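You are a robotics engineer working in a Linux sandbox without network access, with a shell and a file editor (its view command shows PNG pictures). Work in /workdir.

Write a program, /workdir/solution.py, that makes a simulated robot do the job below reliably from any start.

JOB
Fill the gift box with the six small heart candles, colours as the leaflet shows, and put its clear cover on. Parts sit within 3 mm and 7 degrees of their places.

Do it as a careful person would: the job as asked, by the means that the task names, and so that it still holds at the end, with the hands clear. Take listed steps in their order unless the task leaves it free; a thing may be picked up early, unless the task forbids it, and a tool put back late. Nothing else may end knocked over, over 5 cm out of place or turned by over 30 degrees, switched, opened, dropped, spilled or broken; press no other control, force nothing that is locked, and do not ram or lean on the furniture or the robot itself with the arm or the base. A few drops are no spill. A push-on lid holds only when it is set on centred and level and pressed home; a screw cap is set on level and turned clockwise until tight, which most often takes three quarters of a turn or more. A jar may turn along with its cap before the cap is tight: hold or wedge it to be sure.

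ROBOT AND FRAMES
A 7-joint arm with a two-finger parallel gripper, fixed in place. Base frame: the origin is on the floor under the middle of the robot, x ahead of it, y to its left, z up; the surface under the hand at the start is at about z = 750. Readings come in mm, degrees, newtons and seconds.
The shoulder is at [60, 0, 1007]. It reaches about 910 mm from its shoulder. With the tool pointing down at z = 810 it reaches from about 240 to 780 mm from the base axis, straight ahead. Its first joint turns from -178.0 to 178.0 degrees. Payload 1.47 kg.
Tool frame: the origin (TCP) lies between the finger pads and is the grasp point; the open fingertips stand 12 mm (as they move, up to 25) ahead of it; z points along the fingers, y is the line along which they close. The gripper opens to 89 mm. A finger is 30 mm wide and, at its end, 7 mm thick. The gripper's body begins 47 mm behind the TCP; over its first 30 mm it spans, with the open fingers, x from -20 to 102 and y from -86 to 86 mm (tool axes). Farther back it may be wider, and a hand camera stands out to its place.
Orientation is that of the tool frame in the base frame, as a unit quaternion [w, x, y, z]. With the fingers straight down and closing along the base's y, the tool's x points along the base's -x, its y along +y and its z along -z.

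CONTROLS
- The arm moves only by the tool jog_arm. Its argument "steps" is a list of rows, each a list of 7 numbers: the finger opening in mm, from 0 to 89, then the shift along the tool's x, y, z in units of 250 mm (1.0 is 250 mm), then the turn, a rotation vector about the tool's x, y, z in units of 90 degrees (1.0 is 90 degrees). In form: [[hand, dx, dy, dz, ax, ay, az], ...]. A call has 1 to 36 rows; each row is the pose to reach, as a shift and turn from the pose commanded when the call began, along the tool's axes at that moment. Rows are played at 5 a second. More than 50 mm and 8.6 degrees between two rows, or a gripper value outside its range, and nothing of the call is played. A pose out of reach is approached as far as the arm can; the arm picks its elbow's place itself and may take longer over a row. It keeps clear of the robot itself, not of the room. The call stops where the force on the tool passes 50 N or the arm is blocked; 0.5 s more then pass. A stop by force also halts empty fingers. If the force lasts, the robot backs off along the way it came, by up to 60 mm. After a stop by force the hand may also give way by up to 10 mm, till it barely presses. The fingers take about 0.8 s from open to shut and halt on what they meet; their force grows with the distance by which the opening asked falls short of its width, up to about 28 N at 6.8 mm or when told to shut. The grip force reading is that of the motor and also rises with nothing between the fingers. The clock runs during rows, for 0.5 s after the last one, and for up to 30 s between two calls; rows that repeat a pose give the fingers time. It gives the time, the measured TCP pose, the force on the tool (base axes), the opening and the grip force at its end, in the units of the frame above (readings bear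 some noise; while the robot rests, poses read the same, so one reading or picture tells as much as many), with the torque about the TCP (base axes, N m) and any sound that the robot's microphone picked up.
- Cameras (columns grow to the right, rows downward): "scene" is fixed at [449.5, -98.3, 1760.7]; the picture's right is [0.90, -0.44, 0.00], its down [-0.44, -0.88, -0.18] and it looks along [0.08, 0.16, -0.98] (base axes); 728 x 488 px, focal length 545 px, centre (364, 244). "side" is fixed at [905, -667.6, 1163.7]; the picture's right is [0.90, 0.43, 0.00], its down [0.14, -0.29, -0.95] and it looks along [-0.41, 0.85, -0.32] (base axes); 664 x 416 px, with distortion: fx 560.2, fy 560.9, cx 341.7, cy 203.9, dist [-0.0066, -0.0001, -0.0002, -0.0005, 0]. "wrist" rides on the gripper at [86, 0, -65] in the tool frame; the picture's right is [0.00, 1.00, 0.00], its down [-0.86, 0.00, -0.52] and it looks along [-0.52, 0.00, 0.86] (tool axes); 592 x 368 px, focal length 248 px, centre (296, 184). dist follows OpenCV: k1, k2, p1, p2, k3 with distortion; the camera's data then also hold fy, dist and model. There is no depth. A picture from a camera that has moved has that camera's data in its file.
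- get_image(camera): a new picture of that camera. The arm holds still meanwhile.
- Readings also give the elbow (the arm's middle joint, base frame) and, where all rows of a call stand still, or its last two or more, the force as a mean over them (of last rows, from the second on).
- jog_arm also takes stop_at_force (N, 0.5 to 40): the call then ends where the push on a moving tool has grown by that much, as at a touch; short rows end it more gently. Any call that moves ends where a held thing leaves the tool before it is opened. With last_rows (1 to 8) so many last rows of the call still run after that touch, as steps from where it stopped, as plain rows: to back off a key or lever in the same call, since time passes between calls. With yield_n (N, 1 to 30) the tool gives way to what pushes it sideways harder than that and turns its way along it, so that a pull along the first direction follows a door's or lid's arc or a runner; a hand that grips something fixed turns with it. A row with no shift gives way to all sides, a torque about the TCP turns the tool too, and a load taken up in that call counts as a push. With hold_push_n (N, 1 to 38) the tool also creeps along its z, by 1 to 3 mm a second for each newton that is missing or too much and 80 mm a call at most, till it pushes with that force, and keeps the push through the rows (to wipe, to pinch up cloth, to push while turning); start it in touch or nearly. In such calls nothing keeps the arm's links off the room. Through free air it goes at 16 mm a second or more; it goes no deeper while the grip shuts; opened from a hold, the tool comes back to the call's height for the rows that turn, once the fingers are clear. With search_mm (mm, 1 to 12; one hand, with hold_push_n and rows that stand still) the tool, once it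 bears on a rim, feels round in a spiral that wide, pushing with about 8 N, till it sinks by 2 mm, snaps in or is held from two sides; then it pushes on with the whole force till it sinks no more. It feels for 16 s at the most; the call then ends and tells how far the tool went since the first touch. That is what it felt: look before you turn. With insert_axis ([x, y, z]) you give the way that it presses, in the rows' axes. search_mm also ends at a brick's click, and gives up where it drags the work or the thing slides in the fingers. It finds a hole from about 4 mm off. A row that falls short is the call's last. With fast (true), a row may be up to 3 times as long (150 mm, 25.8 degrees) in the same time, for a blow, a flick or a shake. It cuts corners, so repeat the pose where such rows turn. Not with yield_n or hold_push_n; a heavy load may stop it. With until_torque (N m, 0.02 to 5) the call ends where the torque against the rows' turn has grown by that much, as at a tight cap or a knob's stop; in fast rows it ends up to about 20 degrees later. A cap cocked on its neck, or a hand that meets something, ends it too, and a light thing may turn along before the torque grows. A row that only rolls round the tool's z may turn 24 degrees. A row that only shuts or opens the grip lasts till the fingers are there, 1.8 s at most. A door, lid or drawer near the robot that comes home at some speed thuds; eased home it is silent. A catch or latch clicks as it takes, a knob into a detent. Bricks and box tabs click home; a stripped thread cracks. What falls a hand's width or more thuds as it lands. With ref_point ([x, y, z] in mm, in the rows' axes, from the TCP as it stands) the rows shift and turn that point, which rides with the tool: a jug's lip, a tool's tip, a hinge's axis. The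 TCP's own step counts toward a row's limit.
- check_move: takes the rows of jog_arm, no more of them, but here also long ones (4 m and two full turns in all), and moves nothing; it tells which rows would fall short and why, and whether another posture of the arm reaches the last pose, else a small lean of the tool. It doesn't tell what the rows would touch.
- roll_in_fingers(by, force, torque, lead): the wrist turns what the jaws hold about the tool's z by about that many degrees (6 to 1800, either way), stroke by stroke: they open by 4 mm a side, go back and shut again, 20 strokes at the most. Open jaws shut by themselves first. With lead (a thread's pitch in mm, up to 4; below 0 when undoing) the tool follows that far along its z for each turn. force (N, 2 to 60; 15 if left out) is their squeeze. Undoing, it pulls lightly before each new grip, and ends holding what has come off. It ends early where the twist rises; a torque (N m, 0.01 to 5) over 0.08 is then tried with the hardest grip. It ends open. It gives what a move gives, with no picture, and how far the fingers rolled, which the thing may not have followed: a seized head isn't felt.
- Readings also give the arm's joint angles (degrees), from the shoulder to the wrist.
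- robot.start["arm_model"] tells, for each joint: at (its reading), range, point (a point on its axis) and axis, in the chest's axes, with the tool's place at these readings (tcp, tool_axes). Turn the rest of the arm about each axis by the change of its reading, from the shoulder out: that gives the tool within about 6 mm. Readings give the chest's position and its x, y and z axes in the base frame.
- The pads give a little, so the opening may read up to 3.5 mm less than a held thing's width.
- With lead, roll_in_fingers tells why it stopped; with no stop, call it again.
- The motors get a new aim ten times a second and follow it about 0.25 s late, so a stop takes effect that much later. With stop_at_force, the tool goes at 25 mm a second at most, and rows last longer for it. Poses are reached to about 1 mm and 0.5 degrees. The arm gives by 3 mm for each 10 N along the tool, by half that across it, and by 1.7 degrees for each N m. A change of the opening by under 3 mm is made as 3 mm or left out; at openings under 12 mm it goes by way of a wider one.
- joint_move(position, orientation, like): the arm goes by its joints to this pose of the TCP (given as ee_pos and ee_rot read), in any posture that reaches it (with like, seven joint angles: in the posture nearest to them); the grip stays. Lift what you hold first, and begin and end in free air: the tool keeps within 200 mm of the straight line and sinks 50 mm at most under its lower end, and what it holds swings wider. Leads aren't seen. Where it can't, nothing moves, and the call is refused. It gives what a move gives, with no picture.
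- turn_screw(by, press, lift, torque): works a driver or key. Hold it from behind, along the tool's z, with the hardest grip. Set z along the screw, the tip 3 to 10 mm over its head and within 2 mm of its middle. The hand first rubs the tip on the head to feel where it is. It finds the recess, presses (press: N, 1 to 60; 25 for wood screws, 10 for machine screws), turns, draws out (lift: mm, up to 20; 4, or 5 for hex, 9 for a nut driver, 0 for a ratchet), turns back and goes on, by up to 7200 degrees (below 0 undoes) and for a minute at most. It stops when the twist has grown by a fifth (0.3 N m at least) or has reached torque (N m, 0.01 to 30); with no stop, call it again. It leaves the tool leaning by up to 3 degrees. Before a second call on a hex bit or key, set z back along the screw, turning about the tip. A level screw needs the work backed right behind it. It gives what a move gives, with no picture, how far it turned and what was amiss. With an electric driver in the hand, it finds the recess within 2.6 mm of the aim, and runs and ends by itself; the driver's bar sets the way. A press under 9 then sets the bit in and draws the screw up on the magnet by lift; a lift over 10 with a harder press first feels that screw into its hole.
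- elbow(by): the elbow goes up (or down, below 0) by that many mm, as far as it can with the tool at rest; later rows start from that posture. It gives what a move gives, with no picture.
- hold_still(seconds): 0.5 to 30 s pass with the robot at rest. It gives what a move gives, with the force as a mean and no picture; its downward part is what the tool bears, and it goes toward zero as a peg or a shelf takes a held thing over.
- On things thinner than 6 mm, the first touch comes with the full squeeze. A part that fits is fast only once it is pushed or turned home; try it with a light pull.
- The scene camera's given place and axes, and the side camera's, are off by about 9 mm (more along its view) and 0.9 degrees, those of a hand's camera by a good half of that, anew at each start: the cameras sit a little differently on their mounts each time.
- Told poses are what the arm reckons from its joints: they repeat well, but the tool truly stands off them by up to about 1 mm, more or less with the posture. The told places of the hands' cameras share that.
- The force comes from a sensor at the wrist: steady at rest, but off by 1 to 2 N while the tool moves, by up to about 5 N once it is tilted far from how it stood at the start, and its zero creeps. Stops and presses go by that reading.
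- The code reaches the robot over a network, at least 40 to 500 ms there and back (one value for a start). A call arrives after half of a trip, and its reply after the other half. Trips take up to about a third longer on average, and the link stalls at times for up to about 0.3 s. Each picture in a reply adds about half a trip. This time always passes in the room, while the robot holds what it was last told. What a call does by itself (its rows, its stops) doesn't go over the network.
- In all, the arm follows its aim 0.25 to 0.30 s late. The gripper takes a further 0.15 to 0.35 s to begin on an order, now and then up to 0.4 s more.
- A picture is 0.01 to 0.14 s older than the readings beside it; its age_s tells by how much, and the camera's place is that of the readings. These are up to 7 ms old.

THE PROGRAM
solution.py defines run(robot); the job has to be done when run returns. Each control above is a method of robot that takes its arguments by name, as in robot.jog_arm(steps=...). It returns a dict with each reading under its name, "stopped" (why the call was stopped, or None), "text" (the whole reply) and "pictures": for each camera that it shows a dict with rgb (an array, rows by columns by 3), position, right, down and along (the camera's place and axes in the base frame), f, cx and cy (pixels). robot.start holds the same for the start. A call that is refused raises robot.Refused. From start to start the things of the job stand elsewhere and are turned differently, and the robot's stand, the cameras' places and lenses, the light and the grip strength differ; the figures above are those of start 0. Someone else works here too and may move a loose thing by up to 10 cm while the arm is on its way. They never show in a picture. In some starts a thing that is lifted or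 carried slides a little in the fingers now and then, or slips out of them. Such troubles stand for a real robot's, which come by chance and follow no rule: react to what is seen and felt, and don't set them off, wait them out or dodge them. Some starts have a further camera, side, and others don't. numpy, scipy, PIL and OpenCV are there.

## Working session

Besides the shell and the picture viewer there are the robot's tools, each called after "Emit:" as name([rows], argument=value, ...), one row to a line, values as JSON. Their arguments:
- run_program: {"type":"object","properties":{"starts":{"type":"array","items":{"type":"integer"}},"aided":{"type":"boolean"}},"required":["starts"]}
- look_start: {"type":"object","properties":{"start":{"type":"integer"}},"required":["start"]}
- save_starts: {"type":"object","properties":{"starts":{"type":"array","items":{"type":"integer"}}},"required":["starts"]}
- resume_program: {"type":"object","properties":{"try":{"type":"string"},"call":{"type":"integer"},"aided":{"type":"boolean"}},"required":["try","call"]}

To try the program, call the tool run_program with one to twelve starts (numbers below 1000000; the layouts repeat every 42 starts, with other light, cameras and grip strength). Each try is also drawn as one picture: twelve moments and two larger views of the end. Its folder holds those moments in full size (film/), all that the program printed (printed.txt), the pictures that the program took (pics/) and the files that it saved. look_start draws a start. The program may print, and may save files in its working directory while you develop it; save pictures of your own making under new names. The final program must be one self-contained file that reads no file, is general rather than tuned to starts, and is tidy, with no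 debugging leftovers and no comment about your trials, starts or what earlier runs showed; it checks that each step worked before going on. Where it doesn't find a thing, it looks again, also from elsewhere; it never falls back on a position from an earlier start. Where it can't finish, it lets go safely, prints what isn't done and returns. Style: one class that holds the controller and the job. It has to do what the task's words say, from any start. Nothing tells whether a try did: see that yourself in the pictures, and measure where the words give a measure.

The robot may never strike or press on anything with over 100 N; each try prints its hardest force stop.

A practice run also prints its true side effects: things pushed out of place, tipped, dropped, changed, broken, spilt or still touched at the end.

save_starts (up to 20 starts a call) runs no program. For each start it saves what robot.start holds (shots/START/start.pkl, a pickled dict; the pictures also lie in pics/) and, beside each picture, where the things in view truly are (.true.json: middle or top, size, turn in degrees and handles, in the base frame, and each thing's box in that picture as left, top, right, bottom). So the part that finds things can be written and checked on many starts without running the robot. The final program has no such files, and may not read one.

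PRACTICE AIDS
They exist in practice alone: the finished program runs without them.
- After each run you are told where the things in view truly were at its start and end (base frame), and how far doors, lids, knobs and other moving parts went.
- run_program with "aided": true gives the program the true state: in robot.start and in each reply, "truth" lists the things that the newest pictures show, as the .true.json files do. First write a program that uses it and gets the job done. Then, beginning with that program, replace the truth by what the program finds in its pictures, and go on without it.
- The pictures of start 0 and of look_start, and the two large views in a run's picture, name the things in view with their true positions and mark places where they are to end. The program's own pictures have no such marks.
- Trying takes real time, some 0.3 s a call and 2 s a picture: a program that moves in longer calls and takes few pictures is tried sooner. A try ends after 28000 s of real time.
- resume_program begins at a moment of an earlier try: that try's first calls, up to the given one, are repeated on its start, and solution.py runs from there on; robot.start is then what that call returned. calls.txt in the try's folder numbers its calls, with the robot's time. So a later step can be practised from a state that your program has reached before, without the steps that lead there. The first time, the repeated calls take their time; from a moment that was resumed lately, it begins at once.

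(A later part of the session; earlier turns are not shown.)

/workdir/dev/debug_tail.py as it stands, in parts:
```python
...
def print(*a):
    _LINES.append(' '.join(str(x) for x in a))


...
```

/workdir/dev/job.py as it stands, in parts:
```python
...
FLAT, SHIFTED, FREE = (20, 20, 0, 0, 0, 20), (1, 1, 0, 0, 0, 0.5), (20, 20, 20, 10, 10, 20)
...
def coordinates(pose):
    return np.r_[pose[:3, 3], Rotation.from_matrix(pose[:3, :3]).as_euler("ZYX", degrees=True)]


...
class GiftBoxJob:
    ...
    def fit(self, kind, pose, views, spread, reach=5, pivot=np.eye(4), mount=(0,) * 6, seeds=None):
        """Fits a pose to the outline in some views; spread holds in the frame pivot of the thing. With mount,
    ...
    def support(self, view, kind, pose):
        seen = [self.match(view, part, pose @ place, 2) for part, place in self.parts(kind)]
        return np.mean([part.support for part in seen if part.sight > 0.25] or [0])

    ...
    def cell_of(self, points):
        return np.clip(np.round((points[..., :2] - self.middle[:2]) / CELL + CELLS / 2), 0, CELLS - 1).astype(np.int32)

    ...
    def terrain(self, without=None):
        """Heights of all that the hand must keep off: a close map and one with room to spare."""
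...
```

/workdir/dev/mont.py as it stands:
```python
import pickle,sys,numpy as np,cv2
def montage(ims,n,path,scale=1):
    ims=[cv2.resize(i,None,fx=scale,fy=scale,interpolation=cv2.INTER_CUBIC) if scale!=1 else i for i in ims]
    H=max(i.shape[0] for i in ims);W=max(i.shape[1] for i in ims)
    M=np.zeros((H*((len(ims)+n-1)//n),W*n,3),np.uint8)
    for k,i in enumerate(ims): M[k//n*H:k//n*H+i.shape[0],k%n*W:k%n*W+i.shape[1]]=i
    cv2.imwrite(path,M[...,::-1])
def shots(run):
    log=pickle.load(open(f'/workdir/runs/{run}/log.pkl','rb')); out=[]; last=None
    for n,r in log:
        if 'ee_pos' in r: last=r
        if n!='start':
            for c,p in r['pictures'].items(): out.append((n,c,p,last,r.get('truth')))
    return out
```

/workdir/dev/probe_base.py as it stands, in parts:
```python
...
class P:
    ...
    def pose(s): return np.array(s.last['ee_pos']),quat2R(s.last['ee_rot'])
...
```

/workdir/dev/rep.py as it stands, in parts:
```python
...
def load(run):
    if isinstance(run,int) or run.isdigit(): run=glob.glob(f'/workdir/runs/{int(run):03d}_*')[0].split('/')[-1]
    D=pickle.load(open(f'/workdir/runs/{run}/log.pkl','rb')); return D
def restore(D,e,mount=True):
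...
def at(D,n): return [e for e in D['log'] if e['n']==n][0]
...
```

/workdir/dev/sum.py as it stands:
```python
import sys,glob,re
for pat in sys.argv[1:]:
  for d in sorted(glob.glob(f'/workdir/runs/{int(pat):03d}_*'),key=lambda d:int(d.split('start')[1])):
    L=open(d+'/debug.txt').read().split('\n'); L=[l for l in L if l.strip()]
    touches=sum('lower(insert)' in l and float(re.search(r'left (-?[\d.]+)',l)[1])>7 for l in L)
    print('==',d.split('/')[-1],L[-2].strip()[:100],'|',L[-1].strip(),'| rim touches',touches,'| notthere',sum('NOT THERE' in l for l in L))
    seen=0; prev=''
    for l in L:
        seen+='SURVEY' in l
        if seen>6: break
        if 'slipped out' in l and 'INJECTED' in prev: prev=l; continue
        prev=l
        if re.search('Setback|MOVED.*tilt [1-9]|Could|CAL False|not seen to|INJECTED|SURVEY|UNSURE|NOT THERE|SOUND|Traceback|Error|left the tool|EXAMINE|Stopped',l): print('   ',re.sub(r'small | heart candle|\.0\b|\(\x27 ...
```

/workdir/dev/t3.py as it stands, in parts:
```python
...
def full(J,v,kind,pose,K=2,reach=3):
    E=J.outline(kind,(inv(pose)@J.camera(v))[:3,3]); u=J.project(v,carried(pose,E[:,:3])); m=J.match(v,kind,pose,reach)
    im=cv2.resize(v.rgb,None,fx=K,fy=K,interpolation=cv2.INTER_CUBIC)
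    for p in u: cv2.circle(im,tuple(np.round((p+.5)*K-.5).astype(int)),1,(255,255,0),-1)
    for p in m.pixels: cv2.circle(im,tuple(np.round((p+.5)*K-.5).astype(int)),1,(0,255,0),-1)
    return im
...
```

Emit:
run_program(starts=[13,16,17,18,19,20,21,22], aided=true)

```text
start 13: the program ran to its end; ended at 226 s after 152 calls; force stops 0; side effects: none; picture: runs/021_start13/film.png
truly, at the start (base frame, mm): heart gift box middle [630.0, 132.0, 759.0], turned -132.0 degrees; small red heart candle middle [459.0, 240.0, 762.0], turned 62.0 degrees; small purple heart candle middle [643.0, 424.0, 762.0], turned 12.0 degrees; small teal heart candle middle [414.0, 323.0, 762.0], turned 57.0 degrees; small teal heart candle middle [479.0, 387.0, 762.0], turned -112.0 degrees; small red heart candle middle [544.0, 475.0, 762.0], turned 167.0 degrees; small purple heart candle middle [558.0, 320.0, 762.0], turned -38.0 degrees; clear gift box cover middle [777.0, -20.0, 780.0], turned 39.0 degrees; toy frog middle [529.0, 605.0, 814.0], turned -59.0 degrees; toy mouse middle [498.0, 645.0, 803.0], turned -59.0 degrees; toy crab middle [440.0, 689.0, 797.0], turned -53.0 degrees; toy duck middle [475.0, 671.0, 792.0], turned -53.0 degrees; toy lamb middle [414.0, 714.0, 796.0], turned -53.0 degrees; pink bauble middle [336.0, 732.0, 785.0], turned -45.0 degrees; toy pig middle [539.0, 679.0, 847.0], turned -59.0 degrees; toy owl middle [573.0, 646.0, 846.0], turned -59.0 degrees
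truly, at the end (base frame, mm): heart gift box middle [631.0, 132.0, 759.0], turned -132.0 degrees; small red heart candle middle [702.0, 163.0, 771.0], turned -131.0 degrees; small purple heart candle middle [643.0, 420.0, 762.0], turned 2.0 degrees; small teal heart candle middle [651.0, 208.0, 771.0], turned -131.0 degrees; small teal heart candle middle [610.0, 58.0, 771.0], turned -131.0 degrees; small red heart candle middle [605.0, 156.0, 771.0], turned -131.0 degrees; small purple heart candle middle [656.0, 110.0, 771.0], turned -132.0 degrees; clear gift box cover middle [777.0, -20.0, 780.0], turned 39.0 degrees; toy frog middle [529.0, 605.0, 814.0], turned -59.0 degrees; toy owl middle [573.0, 646.0, 846.0], turned -59.0 degrees; toy pig middle [539.0, 679.0, 847.0], turned -59.0 degrees; toy mouse middle [498.0, 645.0, 803.0], turned -59.0 degrees; gift box leaflet middle [861.0, 246.0, 883.0], turned -46.0 degrees; clear display stand middle [500.0, 679.0, 783.0], turned -45.0 degrees; toy duck middle [475.0, 671.0, 792.0], turned -53.0 degrees; toy chick middle [505.0, 714.0, 847.0], turned -59.0 degrees
Not done: 1 of the candles, and the cover. calls 152 clock 225.8 cpu 13

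start 16: the program ran to its end; ended at 317 s after 196 calls; force stops 0; side effects: none; picture: runs/021_start16/film.png
truly, at the start (base frame, mm): heart gift box middle [743.0, 185.0, 759.0], turned -46.0 degrees; small red heart candle middle [735.0, 488.0, 762.0], turned -48.0 degrees; small purple heart candle middle [631.0, 347.0, 762.0], turned 71.0 degrees; small teal heart candle middle [575.0, 172.0, 762.0], turned -120.0 degrees; small teal heart candle middle [586.0, 448.0, 762.0], turned 107.0 degrees; small red heart candle middle [628.0, 106.0, 762.0], turned 158.0 degrees; small purple heart candle middle [511.0, 255.0, 762.0], turned 16.0 degrees; clear gift box cover middle [889.0, 6.0, 780.0], turned 45.0 degrees; pink table drawer middle [205.0, 682.0, 675.0], slid to 0.0 (shut 0.0, open 210.0)
truly, at the end (base frame, mm): heart gift box middle [742.0, 185.0, 759.0], turned -45.0 degrees; small red heart candle middle [716.0, 160.0, 771.0], turned -45.0 degrees; small purple heart candle middle [767.0, 110.0, 771.0], turned -46.0 degrees; small teal heart candle middle [815.0, 158.0, 771.0], turned -44.0 degrees; small teal heart candle middle [667.0, 209.0, 771.0], turned -45.0 degrees; small red heart candle middle [716.0, 258.0, 771.0], turned -45.0 degrees; small purple heart candle middle [766.0, 208.0, 771.0], turned -45.0 degrees; clear gift box cover middle [742.0, 185.0, 785.0], turned -45.0 degrees
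truly, parts that move: pink table drawer slides from 0 (shut) to 210 (open) mm: 0 at the start, 0 to 0 on the way, 0 at the end
The box is filled and its cover is on. calls 196 clock 316.9 cpu 20

start 17: the program ran to its end; ended at 314 s after 190 calls; force stops 0; side effects: none; picture: runs/021_start17/film.png
truly, at the start (base frame, mm): heart gift box middle [724.0, 32.0, 759.0], turned -44.0 degrees; small red heart candle middle [540.0, 107.0, 762.0], turned 136.0 degrees; small purple heart candle middle [633.0, 331.0, 762.0], turned -105.0 degrees; small teal heart candle middle [675.0, -118.0, 762.0], turned 78.0 degrees; small teal heart candle middle [527.0, -22.0, 762.0], turned -136.0 degrees; small red heart candle middle [541.0, 232.0, 762.0], turned -27.0 degrees; small purple heart candle middle [454.0, 136.0, 762.0], turned -159.0 degrees; clear gift box cover middle [836.0, -168.0, 780.0], turned 42.0 degrees
truly, at the end (base frame, mm): heart gift box middle [724.0, 33.0, 759.0], turned -44.0 degrees; small red heart candle middle [698.0, 105.0, 771.0], turned -44.0 degrees; small purple heart candle middle [747.0, 55.0, 771.0], turned -44.0 degrees; small teal heart candle middle [651.0, 56.0, 771.0], turned -44.0 degrees; small teal heart candle middle [797.0, 7.0, 771.0], turned -43.0 degrees; small red heart candle middle [700.0, 7.0, 771.0], turned -44.0 degrees; small purple heart candle middle [750.0, -42.0, 771.0], turned -44.0 degrees; clear gift box cover middle [724.0, 32.0, 785.0], turned -45.0 degrees
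The box is filled and its cover is on. calls 190 clock 313.6 cpu 16

start 18: the program ran to its end; ended at 300 s after 201 calls; force stops 0; side effects: none; picture: runs/021_start18/film.png
truly, at the start (base frame, mm): heart gift box middle [641.0, 104.0, 759.0], turned -45.0 degrees; small red heart candle middle [431.0, 105.0, 762.0], turned 22.0 degrees; small purple heart candle middle [530.0, 378.0, 762.0], turned 98.0 degrees; small teal heart candle middle [537.0, 3.0, 762.0], turned -27.0 degrees; small teal heart candle middle [497.0, 226.0, 762.0], turned 45.0 degrees; small red heart candle middle [568.0, 298.0, 762.0], turned -141.0 degrees; small purple heart candle middle [630.0, 340.0, 762.0], turned 143.0 degrees; clear gift box cover middle [773.0, -59.0, 780.0], turned 44.0 degrees
truly, at the end (base frame, mm): heart gift box middle [641.0, 109.0, 759.0], turned -44.0 degrees; small red heart candle middle [612.0, 181.0, 771.0], turned -43.0 degrees; small purple heart candle middle [663.0, 132.0, 771.0], turned -43.0 degrees; small teal heart candle middle [713.0, 84.0, 771.0], turned -45.0 degrees; small teal heart candle middle [565.0, 132.0, 771.0], turned -44.0 degrees; small red heart candle middle [616.0, 84.0, 771.0], turned -44.0 degrees; small purple heart candle middle [630.0, 340.0, 762.0], turned 143.0 degrees; clear gift box cover middle [773.0, -59.0, 780.0], turned 44.0 degrees; gift box leaflet middle [850.0, 181.0, 883.0], turned -44.0 degrees
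Not done: 1 of the candles, and the cover. calls 201 clock 299.9 cpu 24

start 19: the program ran to its end; ended at 336 s after 230 calls; force stops 0; side effects: none; picture: runs/021_start19/film.png
truly, at the start (base frame, mm): heart gift box middle [687.0, 140.0, 759.0], turned -48.0 degrees; small red heart candle middle [594.0, 33.0, 762.0], turned 160.0 degrees; small purple heart candle middle [685.0, 368.0, 762.0], turned 20.0 degrees; small teal heart candle middle [541.0, 107.0, 762.0], turned -42.0 degrees; small teal heart candle middle [571.0, 443.0, 762.0], turned 121.0 degrees; small red heart candle middle [611.0, 299.0, 762.0], turned 91.0 degrees; small purple heart candle middle [524.0, 235.0, 762.0], turned 137.0 degrees; clear gift box cover middle [811.0, -54.0, 780.0], turned 52.0 degrees
truly, at the end (base frame, mm): heart gift box middle [688.0, 140.0, 759.0], turned -48.0 degrees; small red heart candle middle [665.0, 215.0, 771.0], turned -49.0 degrees; small purple heart candle middle [709.0, 64.0, 771.0], turned -49.0 degrees; small teal heart candle middle [759.0, 109.0, 771.0], turned -49.0 degrees; small teal heart candle middle [615.0, 168.0, 771.0], turned -49.0 degrees; small red heart candle middle [662.0, 116.0, 771.0], turned -48.0 degrees; small purple heart candle middle [712.0, 162.0, 771.0], turned -48.0 degrees; clear gift box cover middle [689.0, 140.0, 785.0], turned -48.0 degrees
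The box is filled and its cover is on. calls 230 clock 335.8 cpu 19

start 20: the program ran to its end; ended at 303 s after 171 calls; force stops 0; side effects: none; picture: runs/021_start20/film.png
truly, at the start (base frame, mm): heart gift box middle [657.0, 110.0, 759.0], turned 58.0 degrees; small red heart candle middle [448.0, 126.0, 762.0], turned 62.0 degrees; small purple heart candle middle [515.0, 383.0, 762.0], turned -107.0 degrees; small teal heart candle middle [497.0, 208.0, 762.0], turned -48.0 degrees; small teal heart candle middle [405.0, 266.0, 762.0], turned -76.0 degrees; small red heart candle middle [639.0, 368.0, 762.0], turned 168.0 degrees; small purple heart candle middle [566.0, 249.0, 762.0], turned -6.0 degrees; clear gift box cover middle [792.0, -30.0, 780.0], turned 45.0 degrees
truly, at the end (base frame, mm): heart gift box middle [660.0, 110.0, 759.0], turned 57.0 degrees; small red heart candle middle [690.0, 90.0, 771.0], turned 58.0 degrees; small purple heart candle middle [633.0, 127.0, 771.0], turned 57.0 degrees; small teal heart candle middle [671.0, 186.0, 771.0], turned 57.0 degrees; small teal heart candle middle [652.0, 32.0, 771.0], turned 57.0 degrees; small red heart candle middle [594.0, 69.0, 771.0], turned 57.0 degrees; small purple heart candle middle [727.0, 150.0, 771.0], turned 57.0 degrees; clear gift box cover middle [659.0, 109.0, 785.0], turned 57.0 degrees
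The box is filled and its cover is on. calls 171 clock 302.4 cpu 14

start 21: the program ran to its end; ended at 326 s after 204 calls; force stops 0; side effects: none; picture: runs/021_start21/film.png
truly, at the start (base frame, mm): heart gift box middle [719.0, 105.0, 759.0], turned -43.0 degrees; small red heart candle middle [609.0, 6.0, 762.0], turned -69.0 degrees; small purple heart candle middle [623.0, 231.0, 762.0], turned 127.0 degrees; small teal heart candle middle [462.0, 150.0, 762.0], turned -37.0 degrees; small teal heart candle middle [534.0, 320.0, 762.0], turned -48.0 degrees; small red heart candle middle [645.0, 335.0, 762.0], turned 82.0 degrees; small purple heart candle middle [533.0, 106.0, 762.0], turned 40.0 degrees; clear gift box cover middle [855.0, -99.0, 780.0], turned 43.0 degrees; toy frog middle [600.0, 534.0, 814.0], turned -59.0 degrees; toy mouse middle [569.0, 574.0, 803.0], turned -59.0 degrees; toy owl middle [644.0, 575.0, 846.0], turned -59.0 degrees; toy duck middle [546.0, 600.0, 792.0], turned -53.0 degrees; toy pig middle [610.0, 608.0, 847.0], turned -59.0 degrees; toy crab middle [511.0, 618.0, 797.0], turned -53.0 degrees; clear display stand middle [571.0, 608.0, 783.0], turned -45.0 degrees; toy chick middle [576.0, 643.0, 847.0], turned -59.0 degrees
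truly, at the end (base frame, mm): heart gift box middle [719.0, 108.0, 759.0], turned -43.0 degrees; small red heart candle middle [696.0, 82.0, 771.0], turned -43.0 degrees; small purple heart candle middle [746.0, 34.0, 771.0], turned -42.0 degrees; small teal heart candle middle [644.0, 128.0, 771.0], turned -42.0 degrees; small teal heart candle middle [793.0, 83.0, 771.0], turned -41.0 degrees; small red heart candle middle [690.0, 180.0, 771.0], turned -43.0 degrees; small purple heart candle middle [740.0, 131.0, 771.0], turned -42.0 degrees; clear gift box cover middle [719.0, 108.0, 785.0], turned -42.0 degrees
The box is filled and its cover is on. calls 204 clock 325.8 cpu 18

start 22: the program ran to its end; ended at 215 s after 152 calls; force stops 0; side effects: none; picture: runs/021_start22/film.png
truly, at the start (base frame, mm): heart gift box middle [659.0, 174.0, 759.0], turned 131.0 degrees; small red heart candle middle [380.0, 261.0, 762.0], turned 77.0 degrees; small purple heart candle middle [524.0, 448.0, 762.0], turned 91.0 degrees; small teal heart candle middle [489.0, 253.0, 762.0], turned 77.0 degrees; small teal heart candle middle [567.0, 324.0, 762.0], turned -52.0 degrees; small red heart candle middle [681.0, 456.0, 762.0], turned 104.0 degrees; small purple heart candle middle [421.0, 357.0, 762.0], turned 8.0 degrees; clear gift box cover middle [818.0, 22.0, 780.0], turned 44.0 degrees
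truly, at the end (base frame, mm): heart gift box middle [657.0, 172.0, 759.0], turned 130.0 degrees; small red heart candle middle [678.0, 98.0, 771.0], turned 131.0 degrees; small purple heart candle middle [640.0, 247.0, 771.0], turned 130.0 degrees; small teal heart candle middle [587.0, 204.0, 771.0], turned 131.0 degrees; small teal heart candle middle [729.0, 141.0, 771.0], turned 130.0 degrees; small red heart candle middle [684.0, 194.0, 771.0], turned 130.0 degrees; small purple heart candle middle [633.0, 150.0, 771.0], turned 130.0 degrees; clear gift box cover middle [658.0, 172.0, 785.0], turned 130.0 degrees
The box is filled and its cover is on. calls 152 clock 215.4 cpu 13
```

```bash
cd /workdir/dev; python sum.py 21; for s in 13 18; do echo; echo "#### $s"; grep -v "get_image\|joint_move" ../runs/021_start$s/debug.txt | cut -c1-200 | tail -n +1 | awk 'NR>0' | tail -75; done
```

```text
== 021_start13 Not done: 1 of the candles, and the cover. | calls 152 clock 225.8 cpu 13 | rim touches 2 | notthere 0
    [57] jog_arm n=20 t=95.6 pos=[472.3, 240.1, 815.8] w=30.4 F=[0, -0.3, 0.2] q=[5, 16, 26, 126, -10, 40, -48] stopped in row 10: the held thing left the
    Setback with the teal candle: it slipped out of the fingers
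    [133] jog_arm n=3 t=201.8 pos=[644.5, 428.6, 813.5] w=30.4 F=[-0.1, -0.5, 0.1] q=[32, 64, 22, 49, -42, 70, -86] stopped in row 3: the held thing left 
    Setback with the purple candle: it slipped out of the fingers
    Setback with the purple candle: there is no place to look from
    Setback with the purple candle: there is no place to look from
    Setback with the purple candle: there is no place to look from
    Setback with the purple candle: there is no place to look from
    Setback with the purple candle: there is no place to look from
    Setback with the purple candle: there is no place to look from
    Setback with the purple candle: there is no place to look from
    Stopped: there is no place to look from
== 021_start16 The box is filled and its cover is on. | calls 196 clock 316.9 cpu 20 | rim touches 0 | notthere 0
    EXAMINE [16, 18, 20]   err[-0.7 -2.1  2.1] yaw-0.1 tilt0', 'lean 4', [0.93, 0.96, 0.88]) 2.4s
    [117] jog_arm n=3 t=194 pos=[523.5, 507.4, 811.6] w=31.2 F=[0, -0.2, 0.1] q=[42, 55, 10, 61, -8, 65, 58] stopped in row 3: the held thing left the too
    Setback with the red candle: it slipped out of the fingers
== 021_start17 The box is filled and its cover is on. | calls 190 clock 313.6 cpu 16 | rim touches 4 | notthere 1
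    [20] NOT THERE
== 021_start18 Not done: 1 of the candles, and the cover. | calls 201 clock 299.9 cpu 24 | rim touches 11 | notthere 0
    Setback with the purple candle: it did not go into its place
    Setback with the purple candle: it is out of reach
    Setback with the purple candle: it is out of reach
    Setback with the purple candle: it is out of reach
    Setback with the purple candle: it is out of reach
    Setback with the purple candle: it is out of reach
    Setback with the purple candle: it is out of reach
    Setback with the purple candle: it is out of reach
    Setback with the purple candle: it is out of reach
    Setback with the purple candle: it is out of reach
    Setback with the purple candle: it is out of reach
    Setback with the purple candle: it is out of reach
    Setback with the purple candle: it is out of reach
    Setback with the purple candle: it is out of reach
    Setback with the purple candle: it is out of reach
    Setback with the purple candle: it is out of reach
    Setback with the purple candle: it is out of reach
== 021_start19 The box is filled and its cover is on. | calls 230 clock 335.8 cpu 19 | rim touches 8 | notthere 0
    Setback with the teal candle: it did not go into its place
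== 021_start20 The box is filled and its cover is on. | calls 171 clock 302.4 cpu 14 | rim touches 6 | notthere 0
== 021_start21 The box is filled and its cover is on. | calls 204 clock 325.8 cpu 18 | rim touches 3 | notthere 0
    [84] jog_arm n=9 t=142.3 pos=[570.5, 146.2, 820.1] w=30.4 F=[0.1, -0.2, -0.1] q=[16, 22, 0, 113, 0, 44, -34] stopped in row 5: the held thing left the
    Setback with the teal candle: it slipped out of the fingers
    [114] jog_arm n=3 t=186.8 pos=[618.6, 10.1, 811.6] w=31.2 F=[-0.3, 0, 0] q=[7, 28, -6, 106, 4, 46, -24] stopped in row 3: the held thing left the tool
    Setback with the red candle: it slipped out of the fingers
== 021_start22 The box is filled and its cover is on. | calls 152 clock 215.4 cpu 13 | rim touches 2 | notthere 0

#### 13
  [13] confirm 1 sure red[543.8 474.    0.  165.8   0.    0. ] err[-0.2 -1.   0. ] yaw-1.2 tilt0
[13] CHOOSE red [458.4 241.4  62.2] grip [36.1 90.   0. ] stage None 0.2s
  hover red[457.8 240.1   0.   62.3   0.    0. ] err[-1.2  0.1  0. ] yaw0.3 tilt0
  [17] lower(pick) left -0.4 [ 0.6 -0.3]
  held w 46.8 vs plan [-0.7  1.4  0.2  0.3  0.2  0.4]
  [23] inhand CHANGE[ 0.9 -0.4 -0.8  4.1  0.   0.8] sup0.70>0.97 red [-0.1  0.5  0.3] yaw-0.3 tilt2 | box [-0.1  1.1  0.5] yaw-0.1 tilt0 0.97
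  [26] inhand same sup0.92>0.92 red [0.5 0.7 0.4] yaw-0.0 tilt1 | box [-0.1  1.1  0.5] yaw-0.1 tilt0 0.91
  [28] lower(insert) left 2.7 [0.8 0. ]
  [31] SITS True [-0.1  0.1  0.1] sup0.95/0.68 [0.1 0.1 0. ] yaw0.1 tilt0 t 55.2
[31] CHOOSE purple [558.5 320.9 -37.2] grip [36.1 90.   0. ] stage None 0.3s
  hover purple[557.6 321.    0.  -37.5   0.    0. ] err[-0.4  1.   0. ] yaw0.5 tilt0
  [35] lower(pick) left -0.1 [ 0.5 -0.4]
  held w 46.8 vs plan [-1.1  0.3  0.1 -0.4  0.2  0.1]
  [40] inhand CHANGE[ 0.6 -0.6 -0.1  0.4 -0.  -2.2] sup0.65>0.86 purple [0.6 0.2 0.5] yaw-0.7 tilt0 | box [0.1 0.7 0.5] yaw-0.0 tilt0 0.95
  [43] inhand same sup0.82>0.82 purple [-0.2  0.4  0.2] yaw0.0 tilt2 | box [0.2 0.8 0.5] yaw-0.1 tilt0 0.92
  [45] lower(insert) left 2.8 [1.3 0. ]
  [48] SITS True [-0.1  0.6 -0.4] sup0.88/0.69 [0.2 0.2 0. ] yaw-0.4 tilt0 t 79.2
[48] CHOOSE teal [413.2 323.4  57.8] grip [36.1 90.   0. ] stage None 0.2s
  hover teal[412.9 323.2   0.   57.1   0.    0. ] err[-1.1  0.2  0. ] yaw0.1 tilt0
  [53] lower(pick) left -0.2 [ 0.4 -0.2]
  held w 46.8 vs plan [-0.5  0.5  0.2  0.7  0.  -0.3]
  [57] jog_arm n=20 t=95.6 pos=[472.3, 240.1, 815.8] w=30.4 F=[0.0, -0.3, 0.2] q=[5, 16, 26, 126, -10, 40, -48] stopped in row 10: the held thing left the tool; the commanded pose is
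Setback with the teal candle: it slipped out of the fingers
  [61] MOVED small teal heart candle [459.0, 251.0, 762.0] 2.0 tilt 0
  [63] confirm 2 other teal[471.2 230.8   0.   -3.5   0.    0. ] err[ 12.2 -20.2   0. ] yaw-5.5 tilt0
  [67] confirm 2 sure teal[ 478.6  387.4    0.  -112.9    0.     0. ] err[-0.4  0.4  0. ] yaw-0.9 tilt0
[67] CHOOSE teal [ 478.6  387.4 -112.9] grip [36.1 90.   0. ] stage None 0.2s
  hover teal[ 479.4  387.7    0.  -112.4    0.     0. ] err[0.4 0.7 0. ] yaw-0.4 tilt0
  [71] lower(pick) left 0.3 [ 0.7 -0.5]
  held w 46.8 vs plan [-0.7 -1.2 -0.3 -0.1  0.   0.1]
  [76] inhand same sup0.89>0.89 teal [-0.4  1.6  0.3] yaw-0.9 tilt0 | box [0.6 0.6 0.5] yaw0.0 tilt0 0.84
  [79] inhand same sup0.87>0.87 teal [-0.2  1.  -0.4] yaw-0.9 tilt0 | box [0.9 0.7 0.5] yaw-0.0 tilt0 0.77
  [81] lower(insert) left 2.5 [ 0.1 -0.1]
  [84] SITS True [0.1 1.1 0.4] sup0.97/0.69 [0.4 0.4 0. ] yaw-0.5 tilt0 t 133.7
[84] CHOOSE teal [458.4 251.7   2.6] grip [36.1 90.   0. ] stage None 0.1s
  hover teal[458.4 251.5   0.    2.2   0.    0. ] err[-0.6  0.5  0. ] yaw0.2 tilt0
  [88] lower(pick) left 0.3 [0.6 0.2]
  held w 46.8 vs plan [-1.   0.4 -0.7 -0.1  0.   0. ]
  [93] inhand CHANGE[ 0.5 -0.2  0.2  0.5 -0.  -0.6] sup0.74>0.90 teal [0.4 0.6 0.3] yaw-0.3 tilt0 | box [-1.   0.9  0.5] yaw0.1 tilt0 0.81
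  [96] inhand same sup0.82>0.82 teal [ 1.   0.1 -0.1] yaw-0.5 tilt1 | box [-1.   0.5  0.5] yaw0.3 tilt0 0.78
  [98] lower(insert) left 2.8 [ 1.1 -0. ]
  [101] SITS True [0.4 0.4 0. ] sup0.97/0.69 [-0.1 -0.5  0. ] yaw-0.8 tilt0 t 159.3
[101] CHOOSE red [544.7 473.9 166.3] grip [ 36.1 -90.    0. ] stage None 0.1s
  hover red[543.7 474.9   0.  166.7   0.    0. ] err[-0.3 -0.1  0. ] yaw-0.3 tilt0
  [105] lower(pick) left -0.1 [0.2 0.5]
  held w 46.8 vs plan [ 1.6  0.4  0.  -0.1  0.1  0.1]
  [110] inhand same sup0.85>0.85 red [-1.2 -1.9  0.1] yaw0.0 tilt0 | box [-0.8 -0.1  0.5] yaw0.1 tilt0 0.88
  [113] inhand same sup0.84>0.84 red [-1.3 -1.7  0.3] yaw-0.5 tilt0 | box [-0.6 -0.3  0.5] yaw0.1 tilt0 0.87
  [115] lower(insert) left 10.7 [-0.2 -0.7]
  [117] inhand CHANGE[-1.1 -2.7  1.8 -0.7 -0.1 -1.2] sup0.88>0.96 red [-2.1  0.5  1.9] yaw-0.7 tilt0 | box [-0.8  0.1  0.5] yaw0.1 tilt0 0.83
  [119] lower(insert) left 13.1 [-0.4  0.5]
  [121] inhand same sup0.95>0.95 red [-2.8  0.3  2.2] yaw-0.9 tilt2 | box [-0.4 -0.4  0.5] yaw0.1 tilt0 0.83
  [123] lower(insert) left 4.6 [ 0.1 -0.8]
  [126] SITS True [ 0.  -0.4  0.5] sup0.94/0.47 [-0.8 -0.3  0. ] yaw-0.3 tilt0 t 190.9
[126] CHOOSE purple [642.9 423.8  11.6] grip [ 38.6 130.   20. ] stage None 0.7s
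  hover purple[642.2 424.2   0.   12.8   0.    0. ] err[-0.8  0.2  0. ] yaw0.8 tilt0
  [130] lower(pick) left -0.1 [0.3 0.2]
  [133] jog_arm n=3 t=201.8 pos=[644.5, 428.6, 813.5] w=30.4 F=[-0.1, -0.5, 0.1] q=[32, 64, 22, 49, -42, 70, -86] stopped in row 3: the held thing left the tool; the commanded pose is 
Setback with the purple candle: it slipped out of the fingers
Setback with the purple candle: there is no place to look from
Setback with the purple candle: there is no place to look from
Setback with the purple candle: there is no place to look from
Setback with the purple candle: there is no place to look from
Setback with the purple candle: there is no place to look from
Setback with the purple candle: there is no place to look from
Setback with the purple candle: there is no place to look from
  [150] MOVED small purple heart candle [643.0, 420.0, 762.0] 2.0 tilt 0
  [150] SITS False [ 0.2 -1.   3.7] sup0.92/0.17 [-1.7  1.1  0. ] yaw2.8 tilt0 t 223.2
  [150] SITS True [0.4 0.8 4.5] sup0.95/0.51 [-1.2  0.6  0. ] yaw4.7 tilt0 t 223.2
  [150] SITS True [-2.  -0.7  1. ] sup0.94/0.54 [-1.4  3.2  0. ] yaw0.1 tilt0 t 223.2
  [150] SITS True [-0.2  0.8 -4.3] sup0.93/0.46 [ 0.3  0.6 -0. ] yaw-5.2 tilt0 t 223.2
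  [150] SITS True [-1.  -0.4  1.4] sup0.96/0.54 [-0.8  1.8  0. ] yaw0.5 tilt0 t 223.2
Stopped: there is no place to look from
Not done: 1 of the candles, and the cover.
calls 152 clock 225.8 cpu 13

#### 18
  [58] lower(insert) left 13.9 [-0.2  0.3]
  [60] inhand same sup0.92>0.92 purple [-0.3 -0.6  2. ] yaw-1.5 tilt2 | box [0.7 2.1 0.5] yaw0.4 tilt0 0.59
  [62] lower(insert) left 13.7 [0.5 0.3]
  [64] inhand same sup0.92>0.92 purple [-1.2 -0.6  1.9] yaw-1.4 tilt2 | box [0.5 2.1 0.5] yaw0.4 tilt0 0.57
  [66] lower(insert) left 11.7 [ 0.2 -0.2]
  [68] MOVED heart gift box [640.0, 108.0, 759.0] -45.0 tilt 0
  [68] inhand same sup0.93>0.93 purple [-0.8 -0.1  1.8] yaw-1.7 tilt2 | box [0.6 1.4 0.5] yaw0.6 tilt0 0.57
  [70] lower(insert) left 13.6 [-0.4  0.3]
  [72] inhand same sup0.91>0.91 purple [-1.1 -0.1  1.8] yaw-1.5 tilt2 | box [0.4 1.4 0.5] yaw0.5 tilt0 0.61
  [74] lower(insert) left 13.7 [0.5 0.1]
  [76] inhand same sup0.94>0.94 purple [-0.3 -0.2  1.6] yaw-1.5 tilt2 | box [0.7 1.3 0.5] yaw0.4 tilt0 0.56
  [78] lower(insert) left 14.0 [0.5 0.1]
Setback with the purple candle: it did not go into its place
  [81] lower(put_down) left 13.0 [0.3 0.3]
  [84] MOVED small purple heart candle [595.0, -44.0, 762.0] 21.0 tilt 0
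  [90] confirm 2 sure purple[595.5 -41.5   0.   21.6   0.    0. ] err[0.5 2.5 0. ] yaw0.6 tilt0
[90] CHOOSE purple [595.5 -41.5  21.6] grip [ 36.1 -80.    0. ] stage None 0.6s
  hover purple[594.7 -42.1   0.   19.5   0.    0. ] err[-0.3  1.9  0. ] yaw-1.5 tilt0
  [94] lower(pick) left 0.1 [0.7 0.5]
  held w 46.4 vs plan [ 1.  -0.4 -0.3 -0.8  0.1 -0.1]
  [99] inhand CHANGE[-1.1 -3.2  1.4  0.6 -0.6 -1.1] sup0.64>0.95 purple [-0.8 -0.   1.7] yaw-1.8 tilt1 | box [0.9 1.3 0.5] yaw0.5 tilt0 0.61
  [102] inhand same sup0.92>0.92 purple [-0.8 -0.2  1.3] yaw-1.5 tilt1 | box [0.6 1.5 0.5] yaw0.5 tilt0 0.57
  [104] lower(insert) left 13.7 [0.9 0.1]
  [106] inhand same sup0.93>0.93 purple [-0.5  0.3  2. ] yaw-1.6 tilt1 | box [0.8 1.3 0.5] yaw0.5 tilt0 0.68
  [108] lower(insert) left 14.0 [ 0.8 -0.6]
  [110] inhand same sup0.91>0.91 purple [-1.   0.4  1.7] yaw-1.6 tilt1 | box [0.3 1.6 0.5] yaw0.5 tilt0 0.56
  [112] lower(insert) left 4.0 [-0.1  0.2]
  [115] SITS True [-0.6 -0.4  1. ] sup0.90/0.47 [-0.5  0.8 -0. ] yaw-0.7 tilt0 t 165.6
[115] CHOOSE teal [537.1   4.1 -27.4] grip [ 36.1 -80.    0. ] stage None 0.3s
  hover teal[536.9   4.1   0.  -26.6   0.    0. ] err[-0.1  1.1  0. ] yaw0.4 tilt0
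  [119] lower(pick) left 0.4 [ 0.3 -0.2]
  held w 46.4 vs plan [ 0.3 -0.2 -0.6 -0.  -0.1  0.4]
  [124] inhand same sup0.71>0.71 teal [ 1.3  0.7 -0.5] yaw0.6 tilt0 | box [0.5 1.3 0.5] yaw0.5 tilt0 0.70
  [127] inhand same sup0.73>0.73 teal [ 1.1  0.8 -0.4] yaw1.1 tilt0 | box [0.3 1.4 0.5] yaw0.6 tilt0 0.60
  [129] lower(insert) left 2.1 [-0.2  0.6]
  [132] SITS True [-1.3 -0.8 -1. ] sup0.91/0.47 [-0.3  0.7 -0. ] yaw-0.3 tilt0 t 189.2
[132] CHOOSE teal [495.7 230.7  51.8] grip [36.1 90.   0. ] stage None 0.2s
  hover teal[497.  228.3   0.   45.2   0.    0. ] err[-0.   2.3  0. ] yaw0.2 tilt0
  [137] lower(pick) left -0.5 [-0.5 -0.3]
  held w 46.7 vs plan [ 1.5 -0.4  0.4 -0.9 -0.  -0.1]
  [142] inhand same sup0.88>0.88 teal [ 1.7  1.9 -0.1] yaw-0.1 tilt0 | box [-0.4  0.8  0.5] yaw-0.2 tilt0 0.66
  [145] inhand same sup0.88>0.88 teal [1.  1.7 0.1] yaw-0.0 tilt0 | box [-0.5  0.8  0.5] yaw-0.2 tilt0 0.68
  [147] lower(insert) left 3.1 [ 0.7 -0.2]
  [150] SITS True [-0.   0.2  1.1] sup0.96/0.69 [ 0.9  1.7 -0. ] yaw1.0 tilt0 t 219.9
[150] CHOOSE red [ 567.5  298.9 -141.4] grip [36.1 90.   0. ] stage None 0.2s
  hover red[ 568.8  298.8    0.  -141.4    0.     0. ] err[0.8 0.8 0. ] yaw-0.4 tilt0
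  [154] lower(pick) left -0.2 [-0.3 -0.3]
  held w 46.7 vs plan [-0.5  0.3 -0.3  0.2  0.1  0.3]
  [159] inhand CHANGE[ 1.8 -2.2 -1.8  0.8 -0.4 -1.1] sup0.51>0.96 red [-0.5  0.5 -1.8] yaw0.3 tilt0 | box [0.4 1.  0.5] yaw-0.2 tilt0 0.62
  [162] inhand same sup0.92>0.92 red [-0.5  0.3 -2.2] yaw0.7 tilt1 | box [0.3 0.9 0.5] yaw-0.2 tilt0 0.62
  [164] lower(insert) left 1.3 [-0.5 -0.1]
  [167] SITS True [-0.7  1.6  0.6] sup0.94/0.69 [ 0.6  2.2 -0. ] yaw0.4 tilt0 t 245.8
Setback with the purple candle: it is out of reach
Setback with the purple candle: it is out of reach
Setback with the purple candle: it is out of reach
Setback with the purple candle: it is out of reach
Setback with the purple candle: it is out of reach
Setback with the purple candle: it is out of reach
Setback with the purple candle: it is out of reach
Setback with the purple candle: it is out of reach
  [184] SITS True [ 0.  -1.1  2.9] sup0.84/0.52 [ 0.7  1.  -0. ] yaw1.8 tilt0 t 272.4
  [184] SITS True [-0.6 -0.5  2.1] sup0.83/0.74 [-0.1  2.  -0. ] yaw0.9 tilt0 t 272.4
  [184] SITS True [-1.7 -0.5 -2.9] sup0.88/0.51 [-0.7  2.  -0. ] yaw-2.1 tilt0 t 272.4
  [184] SITS True [ 0.4 -0.5 -0.1] sup0.96/0.62 [ 1.   1.4 -0. ] yaw-0.3 tilt0 t 272.4
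  [184] SITS True [-0.9  1.3  0.8] sup0.88/0.69 [ 0.5  2.8 -0. ] yaw0.6 tilt0 t 272.4
Setback with the purple candle: it is out of reach
Setback with the purple candle: it is out of reach
Setback with the purple candle: it is out of reach
Setback with the purple candle: it is out of reach
Setback with the purple candle: it is out of reach
Setback with the purple candle: it is out of reach
Setback with the purple candle: it is out of reach
Setback with the purple candle: it is out of reach
Not done: 1 of the candles, and the cover.
calls 201 clock 299.9 cpu 24
```

```bash
cd /workdir/dev; head -60 ../runs/021_start18/debug.txt | grep -v "joint_move" | cut -c1-200; cat t3.py | head -40
```

```text
survey
The leaflet shows red, purple, teal behind teal, red, purple
CAL True [-2.76, -0.27, -13.4, -0.19, 0.55, -0.2] box[641.6 105.6   0.  -44.8   0.    0. ] err[0.6 1.6 0.5] yaw0.2 tilt0 leaflet True [906.4  50.2 750.  -44.3   0.    0. ]
    False cover[773.7 -56.1   0.   43.8   0.    0. ] err[0.7 2.9 0. ] yaw-0.2 tilt0
    True red[ 568.3  298.7    0.  -141.3    0.     0. ] err[0.3 0.7 0. ] yaw-0.3 tilt0
    True red[432.8 106.1   0.   23.5   0.    0. ] err[1.8 1.1 0. ] yaw1.5 tilt0
    False purple[629.9 340.7   0.  142.7   0.    0. ] err[-0.1  0.7  0. ] yaw-0.3 tilt0
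    True purple[529.4 378.    0.   97.5   0.    0. ] err[-0.6 -0.   0. ] yaw-0.5 tilt0
    True teal[537.9   5.2   0.  -27.    0.    0. ] err[0.9 2.2 0. ] yaw0.0 tilt0
    False teal[494.1 228.    0.   30.4   0.    0. ] err[-2.9  2.   0. ] yaw-14.6 tilt0
[12] CHOOSE red [432.8 106.1  23.5] grip [ 37.7 100.  -10. ] stage None 0.2s
  hover red[431.2 106.6   0.   22.4   0.    0. ] err[0.2 1.6 0. ] yaw0.4 tilt0
  [16] lower(pick) left -0.5 [-0.   0.2]
  held w 46.4 vs plan [ 1.1 -0.3  0.3 -2.6  0.4 -0.2]
  [21] inhand CHANGE[ 0.2 -0.8  0.1  0.  -0.5 -2.4] sup0.74>0.87 red [0.9 2.2 0.5] yaw-0.6 tilt0 | box [-0.4  2.9  0.5] yaw0.1 tilt0 0.79
  [24] inhand same sup0.88>0.88 red [ 1.7  2.5 -0.3] yaw-0.5 tilt3 | box [-0.6  3.1  0.5] yaw0.1 tilt0 0.80
  [26] lower(insert) left 10.1 [ 0.9 -0.4]
  [28] inhand CHANGE[ 0.4 -2.6 -2.5  0.1  0.4  0.5] sup0.84>0.93 red [-0.5 -0.3 -2.5] yaw-1.0 tilt2 | box [-0.8  2.8  0.5] yaw0.4 tilt0 0.80
  [30] lower(insert) left 9.5 [0.2 0. ]
  [32] inhand same sup0.90>0.90 red [ 0.3  0.4 -2.8] yaw-0.5 tilt2 | box [-0.6  3.3  0.5] yaw0.4 tilt0 0.80
  [34] lower(insert) left 8.0 [ 0.7 -0.4]
  [36] inhand same sup0.91>0.91 red [-0.4  0.2 -2.3] yaw-0.8 tilt2 | box [-1.2  3.1  0.5] yaw0.6 tilt0 0.78
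  [38] lower(insert) left 0.2 [-0.5 -0.1]
  [41] SITS True [ 0.8 -0.1  2.1] sup0.93/0.68 [0.6 2.7 0. ] yaw1.4 tilt0 t 66.0
  [43] confirm 1 sure purple[629.4 341.3   0.  142.7   0.    0. ] err[-0.6  1.3  0. ] yaw-0.3 tilt0
[43] CHOOSE purple [529.9 378.9  97.3] grip [ 36.1 -80.    0. ] stage None 0.6s
  hover purple[529.5 379.2   0.   98.4   0.    0. ] err[-0.5  1.2  0. ] yaw0.4 tilt0
  [47] lower(pick) left -0.6 [-0.3 -0.6]
  held w 46.4 vs plan [ 0.9 -1.   0.2 -0.5 -0.1  0.2]
  [53] inhand CHANGE[-1.8 -0.9  1.4 -1.9 -0.5 -1.6] sup0.41>0.94 purple [-0.4 -0.2  1.4] yaw-1.7 tilt0 | box [0.4 1.9 0.5] yaw0.3 tilt0 0.66
  [56] inhand same sup0.93>0.93 purple [-0.7 -0.2  1. ] yaw-1.2 tilt2 | box [0.2 2.2 0.5] yaw0.4 tilt0 0.51
  [58] lower(insert) left 13.9 [-0.2  0.3]
  [60] inhand same sup0.92>0.92 purple [-0.3 -0.6  2. ] yaw-1.5 tilt2 | box [0.7 2.1 0.5] yaw0.4 tilt0 0.59
  [62] lower(insert) left 13.7 [0.5 0.3]
  [64] inhand same sup0.92>0.92 purple [-1.2 -0.6  1.9] yaw-1.4 tilt2 | box [0.5 2.1 0.5] yaw0.4 tilt0 0.57
  [66] lower(insert) left 11.7 [ 0.2 -0.2]
  [68] MOVED heart gift box [640.0, 108.0, 759.0] -45.0 tilt 0
  [68] inhand same sup0.93>0.93 purple [-0.8 -0.1  1.8] yaw-1.7 tilt2 | box [0.6 1.4 0.5] yaw0.6 tilt0 0.57
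  [70] lower(insert) left 13.6 [-0.4  0.3]
  [72] inhand same sup0.91>0.91 purple [-1.1 -0.1  1.8] yaw-1.5 tilt2 | box [0.4 1.4 0.5] yaw0.5 tilt0 0.61
  [74] lower(insert) left 13.7 [0.5 0.1]
  [76] inhand same sup0.94>0.94 purple [-0.3 -0.2  1.6] yaw-1.5 tilt2 | box [0.7 1.3 0.5] yaw0.4 tilt0 0.56
  [78] lower(insert) left 14.0 [0.5 0.1]
Setback with the purple candle: it did not go into its place
  [81] lower(put_down) left 13.0 [0.3 0.3]
  [84] MOVED small purple heart candle [595.0, -44.0, 762.0] 21.0 tilt 0
  [90] confirm 2 sure purple[595.5 -41.5   0.   21.6   0.    0. ] err[0.5 2.5 0. ] yaw0.6 tilt0
[90] CHOOSE purple [595.5 -41.5  21.6] grip [ 36.1 -80.    0. ] stage None 0.6s
  hover purple[594.7 -42.1   0.   19.5   0.    0. ] err[-0.3  1.9  0. ] yaw-1.5 tilt0
  [94] lower(pick) left 0.1 [0.7 0.5]
  held w 46.4 vs plan [ 1.  -0.4 -0.3 -0.8  0.1 -0.1]
  [99] inhand CHANGE[-1.1 -3.2  1.4  0.6 -0.6 -1.1] sup0.64>0.95 purple [-0.8 -0.   1.7] yaw-1.8 tilt1 | box [0.9 1.3 0.5] yaw0.5 tilt0 0.61
  [102] inhand same sup0.92>0.92 purple [-0.8 -0.2  1.3] yaw-1.5 tilt1 | box [0.6 1.5 0.5] yaw0.5 tilt0 0.57
  [104] lower(insert) left 13.7 [0.9 0.1]
  [106] inhand same sup0.93>0.93 purple [-0.5  0.3  2. ] yaw-1.6 tilt1 | box [0.8 1.3 0.5] yaw0.5 tilt0 0.68
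  [108] lower(insert) left 14.0 [ 0.8 -0.6]
  [110] inhand same sup0.91>0.91 purple [-1.   0.4  1.7] yaw-1.6 tilt1 | box [0.3 1.6 0.5] yaw0.5 tilt0 0.56
  [112] lower(insert) left 4.0 [-0.1  0.2]
from rep import *
def full(J,v,kind,pose,K=2,reach=3):
    E=J.outline(kind,(inv(pose)@J.camera(v))[:3,3]); u=J.project(v,carried(pose,E[:,:3])); m=J.match(v,kind,pose,reach)
    im=cv2.resize(v.rgb,None,fx=K,fy=K,interpolation=cv2.INTER_CUBIC)
    for p in u: cv2.circle(im,tuple(np.round((p+.5)*K-.5).astype(int)),1,(255,255,0),-1)
    for p in m.pixels: cv2.circle(im,tuple(np.round((p+.5)*K-.5).astype(int)),1,(0,255,0),-1)
    return im
if __name__=='__main__':
  ims=[]
  for r,n in (('009_start3',43),('009_start3',46),('009_start0',140),('009_start2',667)):
    D=load(r); e=at(D,n); J,v=restore(D,e)
    p=J.fit('box',J.box.pose,[v],FLAT,3); ims.append(full(J,v,'box',p)[:, 100:-100])
  montage(ims,2,'v/a.png')
```

View /workdir/runs/021_start18/film.png

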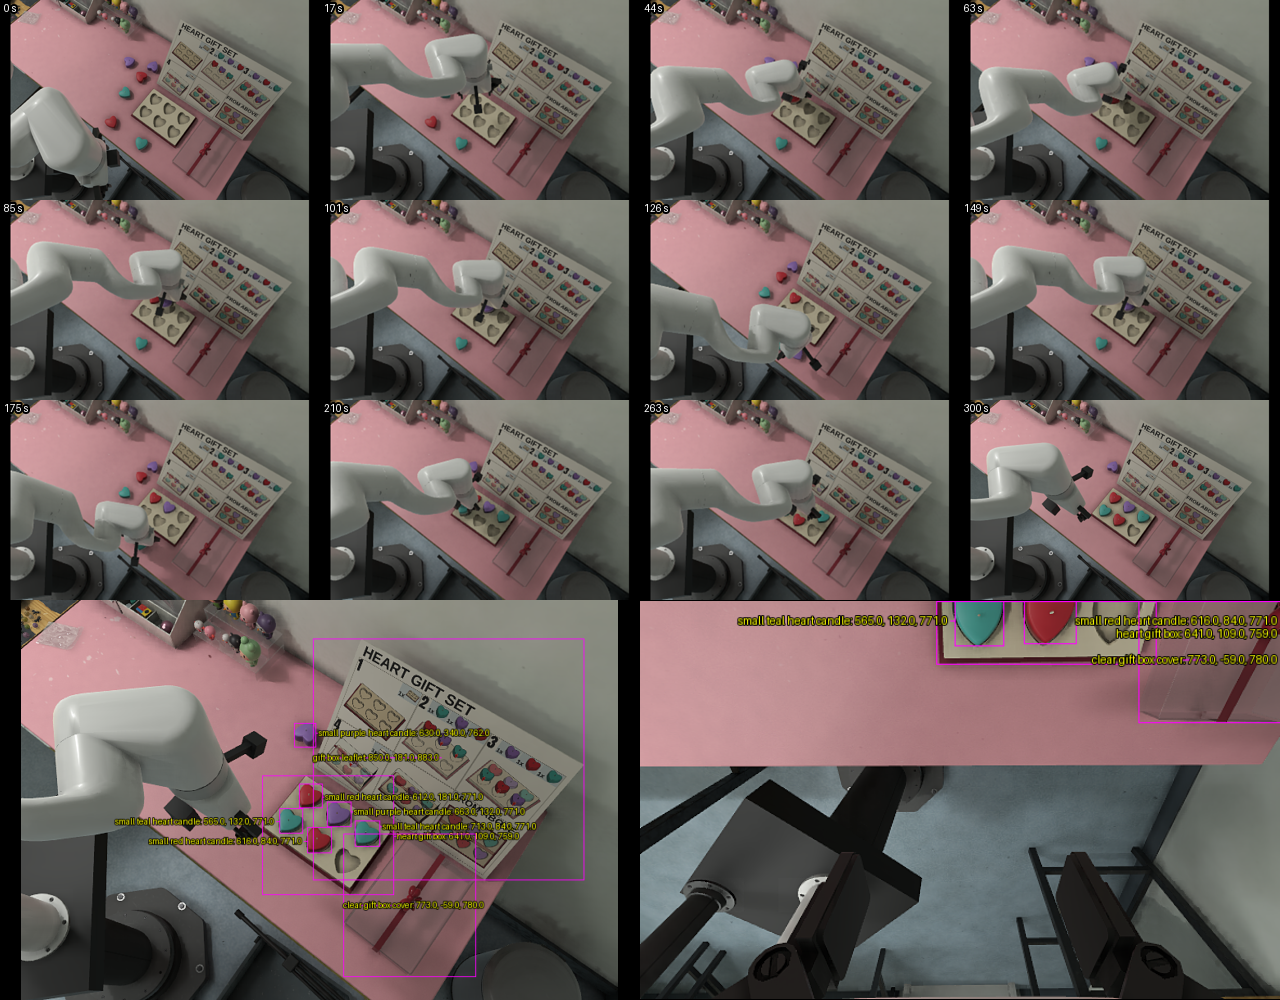

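```bash
cd /workdir/dev; cat > t8.py <<'EOF'
from rep import *
from t3 import full
D=load('021_start18')
e=D['log'][-1]; J,v=restore(D,e)
T=J.terrain(J.candles[0]); print([(c.kind,coordinates(c.pose)) for c in J.candles])
im=np.dstack([np.clip(T.close*1.5,0,255),T.table*100,np.clip(T.roomy*1.5,0,255)]).astype(np.uint8)
for c in J.candles: cv2.circle(im,tuple(J.cell_of(c.pose[:3,3]).tolist()),12,(255,255,255),1)
ims=[cv2.resize(im[::-1],(736,736),interpolation=cv2.INTER_NEAREST)]
for n in (21,56,145):
    e=at(D,n); J,v=restore(D,e); p=J.fit('box',J.box.pose,[v],FLAT,3); q=J.fit('box',J.box.pose,[v],FREE,3)
    print(n,coordinates(p),coordinates(q),J.support(v,'box',p),J.support(v,'box',q))
    ims.append(full(J,v,'box',p)[:,150:-150])
montage(ims,2,'v/a.png')
L=[e for e in D['log'] if e['wrist']][:4]
J,_=restore(D,D['log'][-1])
for e in L:
    v=restore(D,e)[1]; p=restore(D,at(D,16-1))[0].box.pose if 0 else [x for x in D['log'] if x['n']>12][0]['things'][0][1]
    print(e['n'],J.support(v,'box',p),coordinates(J.fit('box',p,[v],FREE,3)))
EOF
python t8.py
```

```text
[('purple', array([629.8, 340.8, 750. , 143.6,   0. ,   0. ]))]
21 [640.6 106.9 750.  -44.9   0.    0. ] [641.5 105.6 749.  -44.9   0.2   0.2] 0.7906068652181176 0.9899827502031228
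56 [640.2 109.2 750.  -44.6   0.    0. ] [640.4 109.  749.1 -44.6   0.   -0. ] 0.5087371491375708 0.8385086569991067
145 [640.5 109.8 750.  -44.2   0.    0. ] [640.5 109.9 749.4 -44.3   0.2   0.1] 0.6806877904704437 0.8872383683976748
5 0.9757382707489689 [641.6 105.6 749.9 -44.8   0.1   0.7]
8 0.982062294621886 [641.5 105.7 750.  -44.9  -0.1   0.3]
10 0.976954672753872 [641.6 105.6 749.8 -44.9  -0.1  -0. ]
12 0.9803168376987786 [641.7 105.7 750.5 -44.9   0.3   0.1]
```

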